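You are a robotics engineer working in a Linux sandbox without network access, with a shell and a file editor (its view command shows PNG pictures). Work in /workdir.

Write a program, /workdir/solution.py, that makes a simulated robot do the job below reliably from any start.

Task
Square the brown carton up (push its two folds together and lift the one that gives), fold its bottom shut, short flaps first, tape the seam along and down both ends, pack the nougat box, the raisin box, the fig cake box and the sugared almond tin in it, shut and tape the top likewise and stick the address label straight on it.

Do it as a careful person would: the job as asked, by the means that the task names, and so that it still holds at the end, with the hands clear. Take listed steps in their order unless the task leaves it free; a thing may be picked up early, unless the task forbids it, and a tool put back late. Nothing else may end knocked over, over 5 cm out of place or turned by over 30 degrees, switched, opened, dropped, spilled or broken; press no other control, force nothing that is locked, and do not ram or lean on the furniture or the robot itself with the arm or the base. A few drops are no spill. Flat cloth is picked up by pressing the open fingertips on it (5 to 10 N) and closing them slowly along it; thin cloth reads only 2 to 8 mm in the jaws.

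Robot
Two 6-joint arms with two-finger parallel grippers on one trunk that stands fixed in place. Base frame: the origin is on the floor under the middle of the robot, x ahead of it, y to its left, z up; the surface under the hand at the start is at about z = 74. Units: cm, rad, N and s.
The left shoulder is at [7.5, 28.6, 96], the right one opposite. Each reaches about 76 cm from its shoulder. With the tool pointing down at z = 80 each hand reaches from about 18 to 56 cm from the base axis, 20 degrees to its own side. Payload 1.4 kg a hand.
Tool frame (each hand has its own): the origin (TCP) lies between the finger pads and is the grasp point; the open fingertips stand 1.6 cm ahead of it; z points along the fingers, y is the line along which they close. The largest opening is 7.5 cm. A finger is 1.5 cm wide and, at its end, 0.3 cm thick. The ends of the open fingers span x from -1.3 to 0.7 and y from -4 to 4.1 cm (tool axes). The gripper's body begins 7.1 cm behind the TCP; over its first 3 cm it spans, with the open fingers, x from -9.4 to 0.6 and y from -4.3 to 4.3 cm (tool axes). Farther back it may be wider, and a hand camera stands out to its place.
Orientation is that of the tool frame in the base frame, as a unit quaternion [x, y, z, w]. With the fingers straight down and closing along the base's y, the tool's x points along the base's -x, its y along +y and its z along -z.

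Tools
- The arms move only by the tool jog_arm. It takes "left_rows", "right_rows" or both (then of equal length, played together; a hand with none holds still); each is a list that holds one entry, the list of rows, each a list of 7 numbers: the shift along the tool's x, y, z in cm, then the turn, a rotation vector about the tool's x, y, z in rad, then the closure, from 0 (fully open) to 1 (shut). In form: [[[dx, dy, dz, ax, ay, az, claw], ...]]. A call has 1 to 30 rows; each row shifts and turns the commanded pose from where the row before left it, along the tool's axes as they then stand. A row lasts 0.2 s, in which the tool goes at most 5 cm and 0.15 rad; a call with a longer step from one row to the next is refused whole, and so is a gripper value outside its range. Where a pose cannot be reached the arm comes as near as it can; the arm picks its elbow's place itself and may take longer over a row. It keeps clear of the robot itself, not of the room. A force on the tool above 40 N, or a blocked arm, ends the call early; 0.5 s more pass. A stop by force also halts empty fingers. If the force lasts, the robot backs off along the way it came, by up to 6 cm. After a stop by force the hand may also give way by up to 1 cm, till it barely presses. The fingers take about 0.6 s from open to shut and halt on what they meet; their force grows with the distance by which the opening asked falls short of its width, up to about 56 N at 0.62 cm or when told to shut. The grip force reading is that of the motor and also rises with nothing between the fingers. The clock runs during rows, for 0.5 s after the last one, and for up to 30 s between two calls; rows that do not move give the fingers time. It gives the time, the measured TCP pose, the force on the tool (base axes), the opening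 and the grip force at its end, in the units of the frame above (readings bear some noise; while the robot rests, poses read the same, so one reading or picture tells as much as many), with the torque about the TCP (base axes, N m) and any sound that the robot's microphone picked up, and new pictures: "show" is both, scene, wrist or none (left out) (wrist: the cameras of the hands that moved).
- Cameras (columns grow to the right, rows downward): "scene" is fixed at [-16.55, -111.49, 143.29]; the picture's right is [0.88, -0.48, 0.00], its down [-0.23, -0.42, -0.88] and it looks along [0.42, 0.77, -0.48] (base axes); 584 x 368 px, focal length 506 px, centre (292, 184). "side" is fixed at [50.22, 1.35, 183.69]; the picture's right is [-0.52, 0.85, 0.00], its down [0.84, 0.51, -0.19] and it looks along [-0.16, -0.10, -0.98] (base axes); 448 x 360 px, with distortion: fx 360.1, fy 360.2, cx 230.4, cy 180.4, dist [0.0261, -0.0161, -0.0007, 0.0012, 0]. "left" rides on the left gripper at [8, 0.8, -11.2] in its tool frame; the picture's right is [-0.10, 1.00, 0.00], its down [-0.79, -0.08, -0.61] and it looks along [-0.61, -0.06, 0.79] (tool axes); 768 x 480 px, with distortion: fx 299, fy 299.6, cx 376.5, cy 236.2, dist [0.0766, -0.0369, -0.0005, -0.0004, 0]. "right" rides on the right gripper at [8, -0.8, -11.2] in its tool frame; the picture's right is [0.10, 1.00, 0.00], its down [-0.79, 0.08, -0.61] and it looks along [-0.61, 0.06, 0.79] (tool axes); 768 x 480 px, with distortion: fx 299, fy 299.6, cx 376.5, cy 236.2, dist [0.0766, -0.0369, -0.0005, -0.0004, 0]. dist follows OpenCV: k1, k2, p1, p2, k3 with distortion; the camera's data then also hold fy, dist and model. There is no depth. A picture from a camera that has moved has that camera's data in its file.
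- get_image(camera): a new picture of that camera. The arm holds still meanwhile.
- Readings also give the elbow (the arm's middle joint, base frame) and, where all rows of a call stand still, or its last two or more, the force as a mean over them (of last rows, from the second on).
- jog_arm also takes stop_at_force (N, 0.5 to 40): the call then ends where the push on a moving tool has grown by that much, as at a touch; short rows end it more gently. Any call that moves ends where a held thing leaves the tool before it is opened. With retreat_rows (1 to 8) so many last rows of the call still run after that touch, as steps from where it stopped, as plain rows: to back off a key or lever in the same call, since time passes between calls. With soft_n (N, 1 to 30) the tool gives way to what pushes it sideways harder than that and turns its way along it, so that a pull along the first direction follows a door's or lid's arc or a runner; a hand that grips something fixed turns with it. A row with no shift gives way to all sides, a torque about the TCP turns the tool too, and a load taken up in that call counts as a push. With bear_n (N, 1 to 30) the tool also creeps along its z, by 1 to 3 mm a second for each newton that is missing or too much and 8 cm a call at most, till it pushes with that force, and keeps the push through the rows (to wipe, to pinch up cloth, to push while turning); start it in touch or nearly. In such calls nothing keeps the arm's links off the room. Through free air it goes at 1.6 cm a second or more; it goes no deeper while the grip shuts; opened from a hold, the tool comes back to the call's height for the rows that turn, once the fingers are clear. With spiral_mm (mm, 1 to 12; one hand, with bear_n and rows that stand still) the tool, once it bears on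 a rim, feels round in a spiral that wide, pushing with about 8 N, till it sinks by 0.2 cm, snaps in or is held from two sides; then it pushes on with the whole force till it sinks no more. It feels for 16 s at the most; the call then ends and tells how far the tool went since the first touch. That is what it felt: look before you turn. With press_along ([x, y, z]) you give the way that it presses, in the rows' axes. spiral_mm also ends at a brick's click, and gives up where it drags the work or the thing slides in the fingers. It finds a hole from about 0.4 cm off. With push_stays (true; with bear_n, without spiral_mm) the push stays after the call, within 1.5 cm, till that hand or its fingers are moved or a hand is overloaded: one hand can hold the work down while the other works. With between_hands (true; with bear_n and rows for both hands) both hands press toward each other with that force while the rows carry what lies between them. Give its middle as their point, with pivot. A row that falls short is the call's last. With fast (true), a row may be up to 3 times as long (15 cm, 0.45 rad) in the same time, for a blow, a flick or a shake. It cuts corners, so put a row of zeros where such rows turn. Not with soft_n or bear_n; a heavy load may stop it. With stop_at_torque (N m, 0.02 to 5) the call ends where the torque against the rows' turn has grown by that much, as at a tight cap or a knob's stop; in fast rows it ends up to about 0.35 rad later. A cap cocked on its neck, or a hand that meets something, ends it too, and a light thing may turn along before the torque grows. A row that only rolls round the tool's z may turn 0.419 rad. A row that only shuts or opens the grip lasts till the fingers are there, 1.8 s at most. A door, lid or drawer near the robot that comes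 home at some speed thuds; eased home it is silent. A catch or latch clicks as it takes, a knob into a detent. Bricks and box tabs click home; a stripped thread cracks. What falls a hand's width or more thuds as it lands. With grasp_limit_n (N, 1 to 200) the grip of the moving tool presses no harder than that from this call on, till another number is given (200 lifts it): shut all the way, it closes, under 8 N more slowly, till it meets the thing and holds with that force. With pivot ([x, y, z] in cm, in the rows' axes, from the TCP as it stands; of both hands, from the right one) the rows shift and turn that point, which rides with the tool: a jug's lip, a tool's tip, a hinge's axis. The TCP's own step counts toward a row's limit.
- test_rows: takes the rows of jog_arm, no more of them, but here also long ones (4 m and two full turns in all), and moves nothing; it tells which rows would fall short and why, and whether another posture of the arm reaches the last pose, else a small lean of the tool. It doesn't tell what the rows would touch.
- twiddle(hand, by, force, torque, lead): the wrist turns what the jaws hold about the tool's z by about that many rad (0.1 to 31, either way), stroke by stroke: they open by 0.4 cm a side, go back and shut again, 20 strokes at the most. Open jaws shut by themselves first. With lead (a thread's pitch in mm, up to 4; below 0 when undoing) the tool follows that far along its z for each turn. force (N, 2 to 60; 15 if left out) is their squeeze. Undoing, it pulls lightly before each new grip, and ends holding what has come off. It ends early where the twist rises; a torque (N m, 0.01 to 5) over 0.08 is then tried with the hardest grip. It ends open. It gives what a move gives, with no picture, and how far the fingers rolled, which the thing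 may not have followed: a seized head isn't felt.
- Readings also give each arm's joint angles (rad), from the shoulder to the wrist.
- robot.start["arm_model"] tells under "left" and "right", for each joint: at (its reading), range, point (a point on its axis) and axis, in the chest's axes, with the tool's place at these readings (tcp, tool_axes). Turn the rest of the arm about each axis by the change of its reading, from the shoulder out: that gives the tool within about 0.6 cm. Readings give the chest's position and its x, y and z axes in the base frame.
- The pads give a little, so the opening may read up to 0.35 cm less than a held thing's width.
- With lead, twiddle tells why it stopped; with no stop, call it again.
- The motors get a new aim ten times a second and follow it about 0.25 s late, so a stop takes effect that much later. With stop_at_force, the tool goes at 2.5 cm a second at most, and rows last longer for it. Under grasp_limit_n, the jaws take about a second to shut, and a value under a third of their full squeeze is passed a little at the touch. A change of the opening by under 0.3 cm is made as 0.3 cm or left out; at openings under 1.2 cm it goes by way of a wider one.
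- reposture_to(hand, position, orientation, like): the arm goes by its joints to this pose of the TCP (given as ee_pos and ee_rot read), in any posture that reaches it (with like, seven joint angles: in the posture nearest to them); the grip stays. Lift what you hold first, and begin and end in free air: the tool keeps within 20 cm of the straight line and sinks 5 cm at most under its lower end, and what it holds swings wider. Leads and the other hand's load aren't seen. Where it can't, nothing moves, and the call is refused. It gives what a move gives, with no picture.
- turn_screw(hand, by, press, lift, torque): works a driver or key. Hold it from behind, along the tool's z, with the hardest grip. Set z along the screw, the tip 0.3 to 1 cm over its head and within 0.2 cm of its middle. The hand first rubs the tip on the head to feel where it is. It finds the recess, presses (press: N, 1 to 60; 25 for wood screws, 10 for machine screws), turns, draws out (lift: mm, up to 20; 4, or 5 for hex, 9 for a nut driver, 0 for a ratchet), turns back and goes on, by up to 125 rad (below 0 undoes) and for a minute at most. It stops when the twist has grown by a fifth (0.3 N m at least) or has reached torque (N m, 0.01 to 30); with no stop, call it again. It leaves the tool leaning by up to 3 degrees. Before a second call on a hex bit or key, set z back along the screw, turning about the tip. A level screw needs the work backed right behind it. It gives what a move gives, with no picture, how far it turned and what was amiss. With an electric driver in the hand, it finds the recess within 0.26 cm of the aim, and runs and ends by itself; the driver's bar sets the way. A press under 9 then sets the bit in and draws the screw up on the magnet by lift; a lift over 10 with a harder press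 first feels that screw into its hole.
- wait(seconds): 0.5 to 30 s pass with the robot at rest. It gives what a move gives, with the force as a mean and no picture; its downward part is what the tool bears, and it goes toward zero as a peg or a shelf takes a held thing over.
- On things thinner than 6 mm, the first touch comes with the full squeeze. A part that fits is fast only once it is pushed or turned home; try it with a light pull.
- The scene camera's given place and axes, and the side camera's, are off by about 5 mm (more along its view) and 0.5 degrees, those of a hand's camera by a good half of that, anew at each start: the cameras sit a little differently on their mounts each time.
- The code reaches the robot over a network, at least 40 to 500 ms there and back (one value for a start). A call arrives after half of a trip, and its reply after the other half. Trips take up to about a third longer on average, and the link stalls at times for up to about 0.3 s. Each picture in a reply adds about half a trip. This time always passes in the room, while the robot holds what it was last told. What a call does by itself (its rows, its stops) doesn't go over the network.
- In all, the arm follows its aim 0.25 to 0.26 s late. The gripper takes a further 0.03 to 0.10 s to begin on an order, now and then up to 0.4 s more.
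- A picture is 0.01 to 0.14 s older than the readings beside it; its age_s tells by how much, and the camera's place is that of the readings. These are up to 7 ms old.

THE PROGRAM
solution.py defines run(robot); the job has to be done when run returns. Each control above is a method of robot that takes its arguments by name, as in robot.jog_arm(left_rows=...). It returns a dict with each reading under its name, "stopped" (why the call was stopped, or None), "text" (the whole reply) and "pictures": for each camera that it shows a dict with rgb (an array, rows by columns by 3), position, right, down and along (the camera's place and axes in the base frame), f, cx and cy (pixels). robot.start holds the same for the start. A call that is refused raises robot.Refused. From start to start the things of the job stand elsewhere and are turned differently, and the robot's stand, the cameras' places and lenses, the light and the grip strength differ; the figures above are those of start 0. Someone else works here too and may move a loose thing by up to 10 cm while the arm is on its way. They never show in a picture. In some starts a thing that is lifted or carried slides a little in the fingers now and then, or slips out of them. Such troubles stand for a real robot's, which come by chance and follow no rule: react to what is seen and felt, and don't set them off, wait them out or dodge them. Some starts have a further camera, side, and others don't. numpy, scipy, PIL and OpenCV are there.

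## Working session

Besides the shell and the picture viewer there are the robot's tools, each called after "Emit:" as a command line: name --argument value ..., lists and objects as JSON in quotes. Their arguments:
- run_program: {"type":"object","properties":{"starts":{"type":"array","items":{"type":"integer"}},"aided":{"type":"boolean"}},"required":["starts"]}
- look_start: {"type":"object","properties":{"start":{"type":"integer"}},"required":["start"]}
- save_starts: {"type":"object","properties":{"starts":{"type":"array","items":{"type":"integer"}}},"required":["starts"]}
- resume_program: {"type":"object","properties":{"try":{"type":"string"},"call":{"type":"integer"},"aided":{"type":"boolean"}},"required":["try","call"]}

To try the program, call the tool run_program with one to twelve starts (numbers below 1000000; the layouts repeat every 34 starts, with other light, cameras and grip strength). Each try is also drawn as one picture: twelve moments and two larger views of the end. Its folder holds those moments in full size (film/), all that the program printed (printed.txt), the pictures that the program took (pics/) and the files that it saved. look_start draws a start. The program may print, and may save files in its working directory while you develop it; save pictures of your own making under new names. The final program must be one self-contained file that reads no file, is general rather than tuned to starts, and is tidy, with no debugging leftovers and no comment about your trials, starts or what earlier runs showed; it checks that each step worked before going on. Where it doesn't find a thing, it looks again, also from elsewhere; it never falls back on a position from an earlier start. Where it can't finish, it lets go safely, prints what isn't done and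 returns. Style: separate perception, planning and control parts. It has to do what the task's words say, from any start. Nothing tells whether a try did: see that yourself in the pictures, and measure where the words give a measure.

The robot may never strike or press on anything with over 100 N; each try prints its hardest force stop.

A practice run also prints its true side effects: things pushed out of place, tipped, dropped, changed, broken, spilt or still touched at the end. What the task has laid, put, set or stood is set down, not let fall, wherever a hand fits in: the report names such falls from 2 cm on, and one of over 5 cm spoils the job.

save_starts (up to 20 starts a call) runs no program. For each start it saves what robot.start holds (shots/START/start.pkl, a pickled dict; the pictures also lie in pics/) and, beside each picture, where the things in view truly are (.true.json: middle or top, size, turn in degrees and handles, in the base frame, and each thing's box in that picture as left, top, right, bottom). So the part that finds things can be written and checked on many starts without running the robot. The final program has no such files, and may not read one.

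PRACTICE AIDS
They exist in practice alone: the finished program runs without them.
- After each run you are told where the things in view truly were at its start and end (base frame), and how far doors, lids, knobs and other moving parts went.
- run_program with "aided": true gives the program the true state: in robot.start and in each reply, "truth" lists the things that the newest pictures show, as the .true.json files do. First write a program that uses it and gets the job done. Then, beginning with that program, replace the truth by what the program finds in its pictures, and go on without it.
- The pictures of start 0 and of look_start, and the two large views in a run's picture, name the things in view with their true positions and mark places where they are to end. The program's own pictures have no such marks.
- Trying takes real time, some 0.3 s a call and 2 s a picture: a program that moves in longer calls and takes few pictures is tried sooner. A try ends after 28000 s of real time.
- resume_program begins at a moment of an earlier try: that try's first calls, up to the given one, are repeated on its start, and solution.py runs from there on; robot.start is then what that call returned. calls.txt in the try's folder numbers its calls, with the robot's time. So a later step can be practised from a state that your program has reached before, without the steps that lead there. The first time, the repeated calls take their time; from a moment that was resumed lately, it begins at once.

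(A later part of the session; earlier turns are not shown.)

View /workdir/view/a.png

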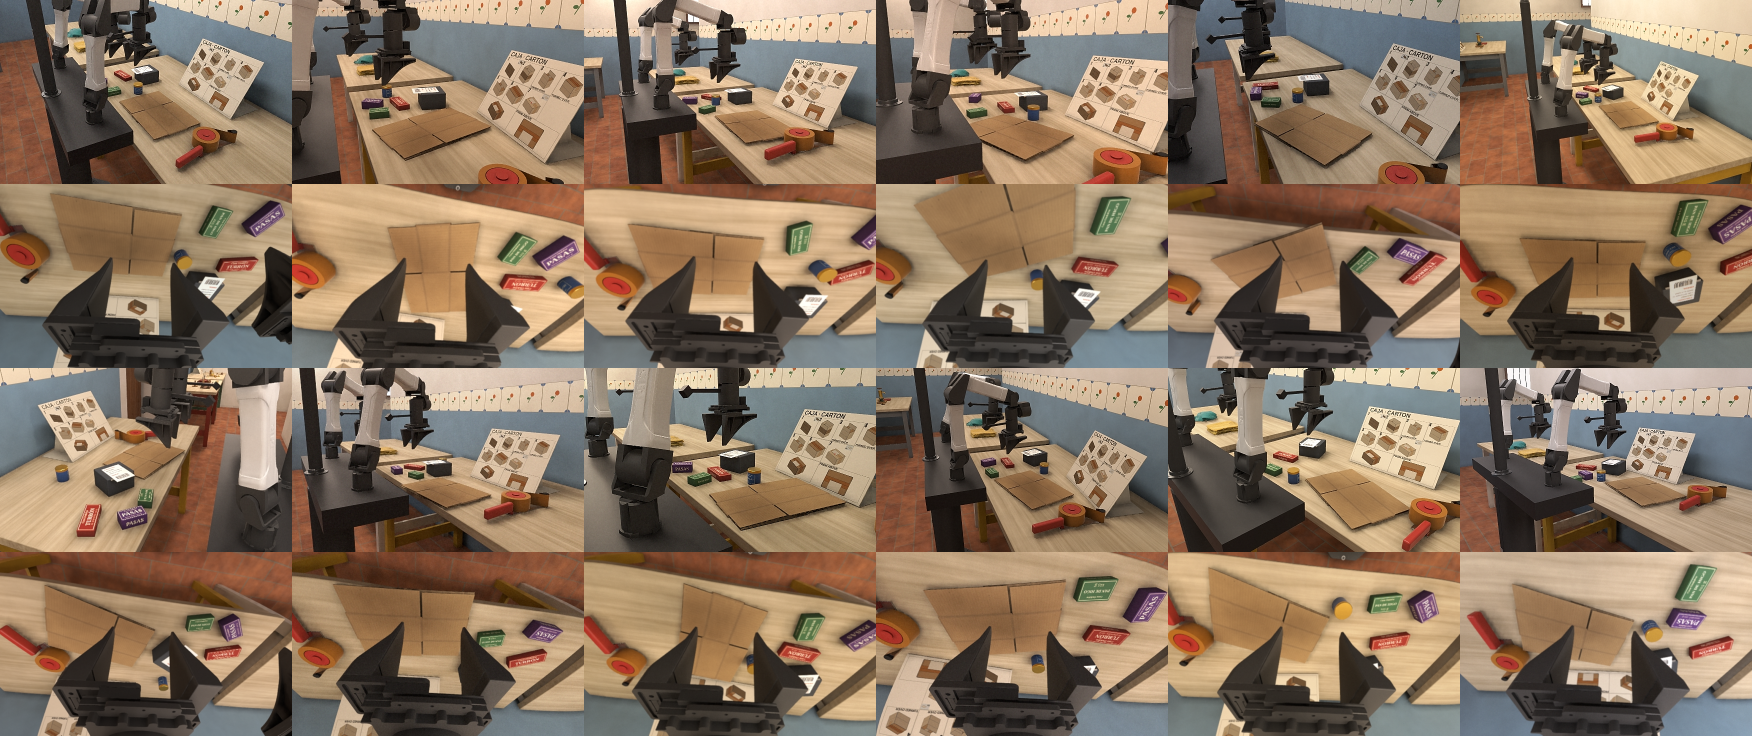

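```bash
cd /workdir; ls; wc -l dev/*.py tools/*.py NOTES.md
```

```text
NOTES.md
dev
pics
runs
shots
solution.py
start0
tools
view
   208 dev/base.py
   124 dev/debug.py
   113 dev/exp.py
    26 dev/exp2.py
    15 dev/exp3.py
    28 dev/exp_chain.py
    54 dev/exp_square.py
   113 dev/exp_v1.py
   158 dev/plan.py
   181 dev/rig.py
   439 dev/steps.py
   439 dev/steps_aided_v1.py
    19 tools/common.py
    54 tools/dry.py
     2 tools/env.py
    30 tools/fitarms.py
    24 tools/fitarms2.py
    23 tools/fitbody.py
    30 tools/flipsearch.py
    11 tools/lg.py
    13 tools/maps.py
    10 tools/mk.py
    15 tools/mont.py
    16 tools/ov0.py
    12 tools/packsearch.py
    24 tools/stationB.py
    35 tools/tapesearch.py
    16 tools/tapesearch2.py
    31 tools/tapesearch3.py
    27 tools/tapesearch4.py
     6 tools/up.py
    12 tools/v.py
    76 NOTES.md
  2384 total
```

```bash
cd /workdir; cat dev/base.py dev/plan.py
```

```text
import math
import re

import cv2
import numpy as np
from scipy import ndimage, optimize
from scipy.spatial.transform import Rotation

X, Y, Z = np.eye(3)
TABLE = 74.0
HANDS = ('left', 'right')


def vec(*a):
    return np.array(a, float)


def unit(v):
    v = np.asarray(v, float)
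    return v / np.linalg.norm(v)


def rot(axis, degrees):
    return Rotation.from_rotvec(unit(axis) * math.radians(degrees)).as_matrix()


def rotvec(R):
    return Rotation.from_matrix(R).as_rotvec()


def from_rotvec(v):
    return Rotation.from_rotvec(v).as_matrix()


def wrap(degrees, period=360.0):
    return (degrees + period / 2) % period - period / 2


def heading(v):
    return math.degrees(math.atan2(v[1], v[0]))


def aim(z, x_hint):
    """Orientation with the given z axis and its x axis as near to the hint as can be."""
    z = unit(z)
    x = unit(np.asarray(x_hint, float) - z * (np.asarray(x_hint, float) @ z))
    return np.column_stack([x, np.cross(z, x), z])


def down(yaw=0.0, tilt=0.0, lean=0.0):
    """Tool facing yaw with the fingers down, then swung forward by tilt and to its left by lean."""
    return rot(Z, yaw) @ rot(Y, -tilt) @ rot(X, lean) @ np.diag([-1.0, 1.0, -1.0])


class Pose:
    """A rigid transform."""

    def __init__(self, p=(0, 0, 0), R=None):
        self.p = np.array(p, float)
        self.R = np.eye(3) if R is None else np.array(R, float)

    def __matmul__(self, other):
        if isinstance(other, Pose):
            return Pose(self.R @ other.p + self.p, self.R @ other.R)
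        return np.asarray(other, float) @ self.R.T + self.p

    def inv(self):
        return Pose(-self.R.T @ self.p, self.R.T)

    def shifted(self, d):
        return Pose(self.p + d, self.R)

    def ahead(self, distance):
        return self.shifted(self.R[:, 2] * distance)

    def turned(self, axis, degrees, about=None):
        about = self.p if about is None else np.asarray(about, float)
        R = rot(axis, degrees)
        return Pose(R @ (self.p - about) + about, R @ self.R)

    def toward(self, other, t):
        return Pose(self.p + (other.p - self.p) * t, self.R @ from_rotvec(rotvec(self.R.T @ other.R) * t))

    def gap(self, other):
        """Distance (cm) and angle (rad) to another pose."""
        return np.linalg.norm(other.p - self.p), np.linalg.norm(rotvec(self.R.T @ other.R))


class Camera:
    """A picture with the pinhole model and pose of the camera that took it."""

    def __init__(self, picture):
        self.rgb = picture.get('rgb')
        u, _, vt = np.linalg.svd(np.column_stack([picture['right'], picture['down'], picture['along']]))
        self.pose = Pose(picture['position'], u @ vt)
        self.f = vec(picture['f'], picture.get('fy', picture['f']))
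        self.c = vec(picture['cx'], picture['cy'])
        self.dist = np.array(picture.get('dist', np.zeros(5)), float)

    def rays(self, uv):
        K = np.array([[self.f[0], 0, self.c[0]], [0, self.f[1], self.c[1]], [0, 0, 1]])
        n = cv2.undistortPoints(np.array(uv, float).reshape(-1, 1, 2), K, self.dist).reshape(-1, 2)
        return np.c_[n, np.ones(len(n))] @ self.pose.R.T

    def on_level(self, uv, z):
        r = self.rays(uv)
        return self.pose.p + r * ((z - self.pose.p[2]) / r[:, 2])[:, None]

    def project(self, points, pose=None):
        """Pixels of the points; those behind the camera or far off its axis get -1000."""
        pose = pose or self.pose
        c = (np.asarray(points, float).reshape(-1, 3) - pose.p) @ pose.R
        n = c[:, :2] / np.maximum(c[:, 2:], 1e-6)
        r2 = (n ** 2).sum(1)
        bad = (c[:, 2] < 1.0) | (r2 > 2.4)
        r2[bad], n[bad] = 0, 0
        k1, k2, p1, p2, k3 = self.dist
        x, y = n.T
        gain = 1 + r2 * (k1 + r2 * (k2 + r2 * k3))
        uv = np.c_[x * gain + 2 * p1 * x * y + p2 * (r2 + 2 * x * x),
                   y * gain + p1 * (r2 + 2 * y * y) + 2 * p2 * x * y] * self.f + self.c
        uv[bad] = -1000
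        return uv


# ---- arm kinematics
ARM_BASE = {'left': vec(6, 30, 96), 'right': vec(6, -30, 96)}
UPPER_ARM, FOREARM, FOREARM_BEND = 26.4, math.hypot(24.5, 6.0), math.atan2(6.0, 24.5)
JOINT_LOW = vec(-2.58, -1.53, 0.04, -1.53, -1.53, -2.05)
JOINT_HIGH = vec(2.58, 2.05, 3.05, 1.53, 1.53, 2.05)
TOOL_DOWN = np.diag([-1.0, 1.0, -1.0])


def solve_arm(hand, pose):
    """Joint angles (yaw, three pitches, side swing, roll), their least margin to a limit, and the joints' places."""
    base = ARM_BASE[hand]
    wrist = pose @ vec(-4.4, 0, -16.63)
    yaw = math.atan2(wrist[1] - base[1], wrist[0] - base[0])
    c, s = math.cos(yaw), math.sin(yaw)
    M = np.array([[c, s, 0], [-s, c, 0], [0, 0, 1]]) @ pose.R @ TOOL_DOWN
    pitch, swing, roll = math.atan2(M[0, 2], M[2, 2]), -math.asin(np.clip(M[1, 2], -1, 1)), math.atan2(M[1, 0], M[1, 1])
    out = vec(c, s, 0)
    shoulder = base + 2 * out
    joint4 = wrist + 7.4 * (out * math.sin(pitch) + Z * math.cos(pitch))
    r, h = (joint4 - shoulder) @ out, joint4[2] - shoulder[2]
    span = math.hypot(r, h)
    cos_bend = (span ** 2 - UPPER_ARM ** 2 - FOREARM ** 2) / (2 * UPPER_ARM * FOREARM)
    bend = math.acos(np.clip(cos_bend, -1, 1))
    lean = math.atan2(r, h) - math.atan2(FOREARM * math.sin(bend), UPPER_ARM + FOREARM * math.cos(bend))
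    elbow_angle = bend + FOREARM_BEND
    q = vec(yaw, lean, elbow_angle, (pitch - lean - elbow_angle + 2 * math.pi) % (2 * math.pi) - math.pi, swing, roll)
    margin = min((q - JOINT_LOW).min(), (JOINT_HIGH - q).min(), (UPPER_ARM + FOREARM - 0.3 - span) / 10)
    elbow = shoulder + UPPER_ARM * (out * math.sin(lean) + Z * math.cos(lean))
    return q, margin, np.array([shoulder, elbow, joint4, wrist])


def joint_axes(hand, q):
    """Axes of the six joints, a point on each, and the tool's pose."""
    R = rot(Z, math.degrees(q[0]))
    side, out = R[:, 1], R[:, 0]
    shoulder = ARM_BASE[hand] + 2 * out
    elbow = shoulder + UPPER_ARM * (out * math.sin(q[1]) + Z * math.cos(q[1]))
    a = q[1] + q[2] - FOREARM_BEND
    joint4 = elbow + FOREARM * (out * math.sin(a) + Z * math.cos(a))
    R = R @ from_rotvec(Y * (q[1] + q[2] + q[3] - math.pi))
    wrist, swing_axis = joint4 - 7.4 * R[:, 2], R[:, 0]
    R = R @ from_rotvec(X * q[4]) @ from_rotvec(Z * q[5])
    tool = Pose(wrist, R @ TOOL_DOWN) @ Pose((4.4, 0, 16.63))
    return (np.array([Z, side, side, side, swing_axis, R[:, 2]]),
            np.array([ARM_BASE[hand], shoulder, elbow, joint4, wrist, wrist]), tool)


def arm_spheres(hand, pose):
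    """Centres and radii of spheres that cover the arm from its elbow on."""
    shoulder, elbow, joint4, wrist = solve_arm(hand, pose)[2]
    motor = np.cross(unit(wrist - joint4), unit(np.cross(Z, wrist - shoulder)))
    centres = [*(pose @ np.array([[-0.4, 0, -1], [-3.6, 0, -5.6], [-3.5, 0, -10.5]])), wrist, wrist + 4.8 * motor, joint4,
               0.7 * joint4 + 0.3 * elbow, 0.35 * joint4 + 0.65 * elbow]
    return np.array(centres), vec(1.0, 2.6, 4.6, 4.7, 4.7, 6.0, 3.5, 3.7)


def arms_apart(left, right):
    """The room (cm) between the two arms."""
    (a, r), (b, _) = arm_spheres('left', left), arm_spheres('right', right)
    return (np.linalg.norm(a[:, None] - b, axis=-1) - r[:, None] - r).min()


JOINT_STIFFNESS = vec(80, 80, 80, 10, 10, 10) * 100
TIP = vec(-0.25, 0, 1.6)


def tip_at(point, R):
    """The pose that has the fingertips at the point."""
    return Pose(np.asarray(point, float) - R @ TIP, R)


class Push:
    """A pose at which the tool is to exert a force (base axes) at a point of its own (tool axes)."""

    def __init__(self, pose, force=(0, 0, 0), point=TIP):
        self.pose, self.force, self.point = pose, np.array(force, float), np.array(point, float)

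    def torques(self, hand):
        """The joint torques, lessened where the command would lie so far off that the arm counts as blocked."""
        axes, origins, _ = joint_axes(hand, solve_arm(hand, self.pose)[0])
        levers = np.cross(axes, self.pose @ self.point - origins)
        torques = levers @ self.force
        return torques * min(1.0, 9.8 / max(np.linalg.norm(torques / JOINT_STIFFNESS @ levers), 1e-6))


# ---- room to move
def turns(axis, angles):
    """Rotation matrices about a base axis (0, 1 or 2) for many angles."""
    i, j = (axis + 1) % 3, (axis + 2) % 3
    R = np.zeros((len(angles), 3, 3))
    R[:, axis, axis], R[:, i, i], R[:, j, j] = 1, np.cos(angles), np.cos(angles)
    R[:, j, i], R[:, i, j] = np.sin(angles), -np.sin(angles)
    return R


def hand_balls(gap):
    """Balls (x, y, z, radius, in tool axes) that cover the gripper and its camera."""
    finger = [(-0.25, 0.15, 1.1, 0.6), (-0.4, 0.3, -0.3, 0.9), (-2, 0.3, -0.6, 0.7), (-0.6, 0.6, -2.6, 1.1), (-3.6, 0.6, -2.6, 1.0),
              (-0.7, 1.0, -5.2, 1.3), (-3.5, 1.0, -5.2, 1.3), (-6, 0.9, -4.7, 1.2), (-8.4, 1.0, -6, 1.2)]
    body = [(x, y, -8.3, 1.7) for x in (-0.9, -4.4, -7.9) for y in (-2.9, 0, 2.9)]
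    rest = [(-4.4, 0, -12, 3.1), (0.5, 0, -12.3, 1.2), (4.2, 0, -12.3, 1.2), (8.4, 0, -12, 2.1)]
    fingers = [(x, side * (y + gap / 2), z, r) for x, y, z, r in finger for side in (1, -1)]
    return np.array([(-4.4, 0, -10, 3.0)] + fingers + body + rest, float)


def arm_balls(hand, q, own):
    """Centres (n, m, 3) and radii (m) of balls that cover the arm and what rides on its tool, for n postures."""
    q = np.atleast_2d(q)
    R = turns(2, q[:, 0])
    out = R[:, :, 0]
    way = lambda a: out * np.sin(a)[:, None] + Z * np.cos(a)[:, None]
    shoulder = ARM_BASE[hand] + 2 * out
    elbow = shoulder + UPPER_ARM * way(q[:, 1])
    joint4 = elbow + FOREARM * way(q[:, 1] + q[:, 2] - FOREARM_BEND)
    R = R @ turns(1, q[:, 1:4].sum(1) - math.pi)
    wrist = joint4 - 7.4 * R[:, :, 2]
    links = [wrist, wrist + 5.6 * R[:, :, 0], joint4, 0.7 * joint4 + 0.3 * elbow, 0.4 * joint4 + 0.6 * elbow, elbow]
    R = R @ turns(0, q[:, 4]) @ turns(2, q[:, 5]) @ TOOL_DOWN
    tool = wrist[:, None] + (own[:, :3] + vec(4.4, 0, 16.63)) @ R.transpose(0, 2, 1)
    return np.concatenate([tool, np.stack(links, 1)], 1), np.r_[own[:, 3], 4.2, 4.2, 5.2, 3.6, 3.8, 5.0]


class Block:
    """A box in the room."""

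    def __init__(self, pose, size):
        self.pose, self.half = pose, np.array(size, float) / 2

    def distance(self, points):
        d = abs((points - self.pose.p) @ self.pose.R) - self.half
        return np.linalg.norm(np.maximum(d, 0), axis=-1) + np.minimum(d.max(-1), 0)


TRUNK = Block(Pose((-3, 0, 60)), (36, 82, 54))


class Space:
    """The room that one arm has among the blocks and beside the other arm."""

    def __init__(self, hand, own, blocks, other=None):
        self.hand, self.own, self.blocks, self.other = hand, own, list(blocks), other

    def rooms(self, q):
        """The least distance to each thing (columns), for each posture (rows)."""
        c, r = arm_balls(self.hand, q, self.own)
        post = np.linalg.norm(c - ARM_BASE[self.hand], axis=-1) - 8
        post[:, -4:] = 99
        trunk = TRUNK.distance(c) - 1.0
        trunk[:, 0] -= 4.4
        d = [c[..., 2] - TABLE, trunk, post] + [block.distance(c) for block in self.blocks]
        if self.other is not None:
            centres, radii = self.other
            d.append((np.linalg.norm(c[:, :, None] - centres, axis=-1) - radii).min(-1) - 2.0)
        return (np.array(d) - r).min(2).T

    def room(self, q):
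        return self.rooms(q).min(1)

    def route(self, start, goal, spare=2.0):
        """Postures from start to goal that keep the spare room, or as much as the two ends have; None if there are none."""
        ends = np.array([start, goal])
        spare = np.r_[np.minimum(spare, (3.0, 1.0, 1.0)), np.full(self.rooms(ends).shape[1] - 3, spare)]
        slack = np.minimum(self.rooms(ends) - 0.3, spare)
        weight = vec(40, 40, 30, 22, 18, 12)
        length = lambda a, b: np.linalg.norm((a - b) * weight, axis=-1)

        def advance(a, b):
            """The farthest posture on the line from a to b that can be reached freely."""
            q = np.linspace(a, b, int(length(a, b) / 1.2) + 2)
            need = np.minimum(spare, (slack + 0.2 * length(q[:, None], ends)[..., None]).min(1))
            hit = np.flatnonzero((self.rooms(q) < need).any(1))
            return q[max(hit[0] - 2, 0)] if len(hit) else b

        free = lambda a, b: advance(a, b) is b
        if free(start, goal):
            return [start, goal]
        random = np.random.default_rng(1)
        trees = [[(start, None)], [(goal, None)]]
        nearest = lambda tree, q: tree[int(np.argmin(length(np.array([node[0] for node in tree]), q)))]
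        for i in range(1200):
            a, b = trees if i % 2 else trees[::-1]
            q = a[random.integers(len(a))][0] + random.normal(size=6) / weight * random.choice([2, 5, 12])
            q = np.clip(q, JOINT_LOW + vec(1, 1, 5, 1, 1, 1) * 0.1, JOINT_HIGH - 0.1)
            near = nearest(a, q)
            q = advance(near[0], q)
            if length(q, near[0]) < 1:
                continue
            a.append((q, near))
            near = nearest(b, q)
            met = advance(near[0], q)
            if met is q:
                path = self.to_root(a[-1])[::-1] + self.to_root(near)
                return self.shorten(path if i % 2 else path[::-1], free, random)
            if length(met, near[0]) > 2:
                b.append((met, near))
        return None

    @staticmethod
    def to_root(node):
        return [node[0]] + (Space.to_root(node[1]) if node[1] else [])

    @staticmethod
    def shorten(path, free, random):
        for _ in range(60):
            i, j = np.sort(random.uniform(0, len(path) - 1, 2))
            a, b = (path[int(t)] + (path[int(t) + 1] - path[int(t)]) * (t % 1) for t in (i, j))
            if int(j) > int(i) and free(a, b):
                path = path[:int(i) + 1] + [a, b] + path[int(j) + 1:]
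        return path


def rows_along(space, path):
    """Tool poses, a row apart, along a path of postures; slower where there is little room and at the ends."""
    hand = space.hand
    q = np.concatenate([np.linspace(a, b, 24, endpoint=False) for a, b in zip(path, path[1:])] + [path[-1:]])
    poses = [joint_axes(hand, v)[2] for v in q]
    gaps = np.array([a.gap(b) for a, b in zip(poses, poses[1:])])
    pace = np.clip(np.delete(space.rooms(q[1:]), (1, 2), 1).min(1) / 6, 0.35, 1)
    cost = np.r_[0, np.cumsum(np.max([gaps[:, 0] / 4, gaps[:, 1] / 0.135, abs(np.diff(q, axis=0)).max(1) / 0.16], 0) / pace + 1e-9)]
    n = math.ceil(cost[-1]) + 1
    steps = np.r_[0.5, np.ones(max(n - 2, 0)), 0.5]
    at = np.cumsum(steps) / steps.sum() * cost[-1]
    return [joint_axes(hand, vec(*(np.interp(t, cost, q[:, k]) for k in range(6))))[2] for t in at]


# ---- the carton's shape
LENGTH, WIDTH, HEIGHT, FLAP, BOARD = 22.0, 15.0, 9.6, 7.5, 0.35


def carton_blocks(pose, upper=(0, 0), lower=(0, 0)):
    """Walls and flaps of the carton about its middle (x along it); flaps as (short, long) angles, folded inward."""
    blocks = []
    for yaw in (0, 90, 180, 270):
        long = yaw % 180 > 0
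        span, off = (LENGTH, WIDTH / 2) if long else (WIDTH, LENGTH / 2)
        wall = pose @ Pose(R=rot(Z, yaw)) @ Pose(X * off)
        blocks.append(Block(wall, (BOARD, span, HEIGHT)))
        for side, angles in ((1, upper), (-1, lower)):
            hinge = Pose(Z * side * (HEIGHT / 2 - (0 if long else 0.4)), rot(Y, -side * angles[long]))
            blocks.append(Block(wall @ hinge @ Pose(Z * side * FLAP / 2), (BOARD, span - 0.5, FLAP)))
    return blocks
```

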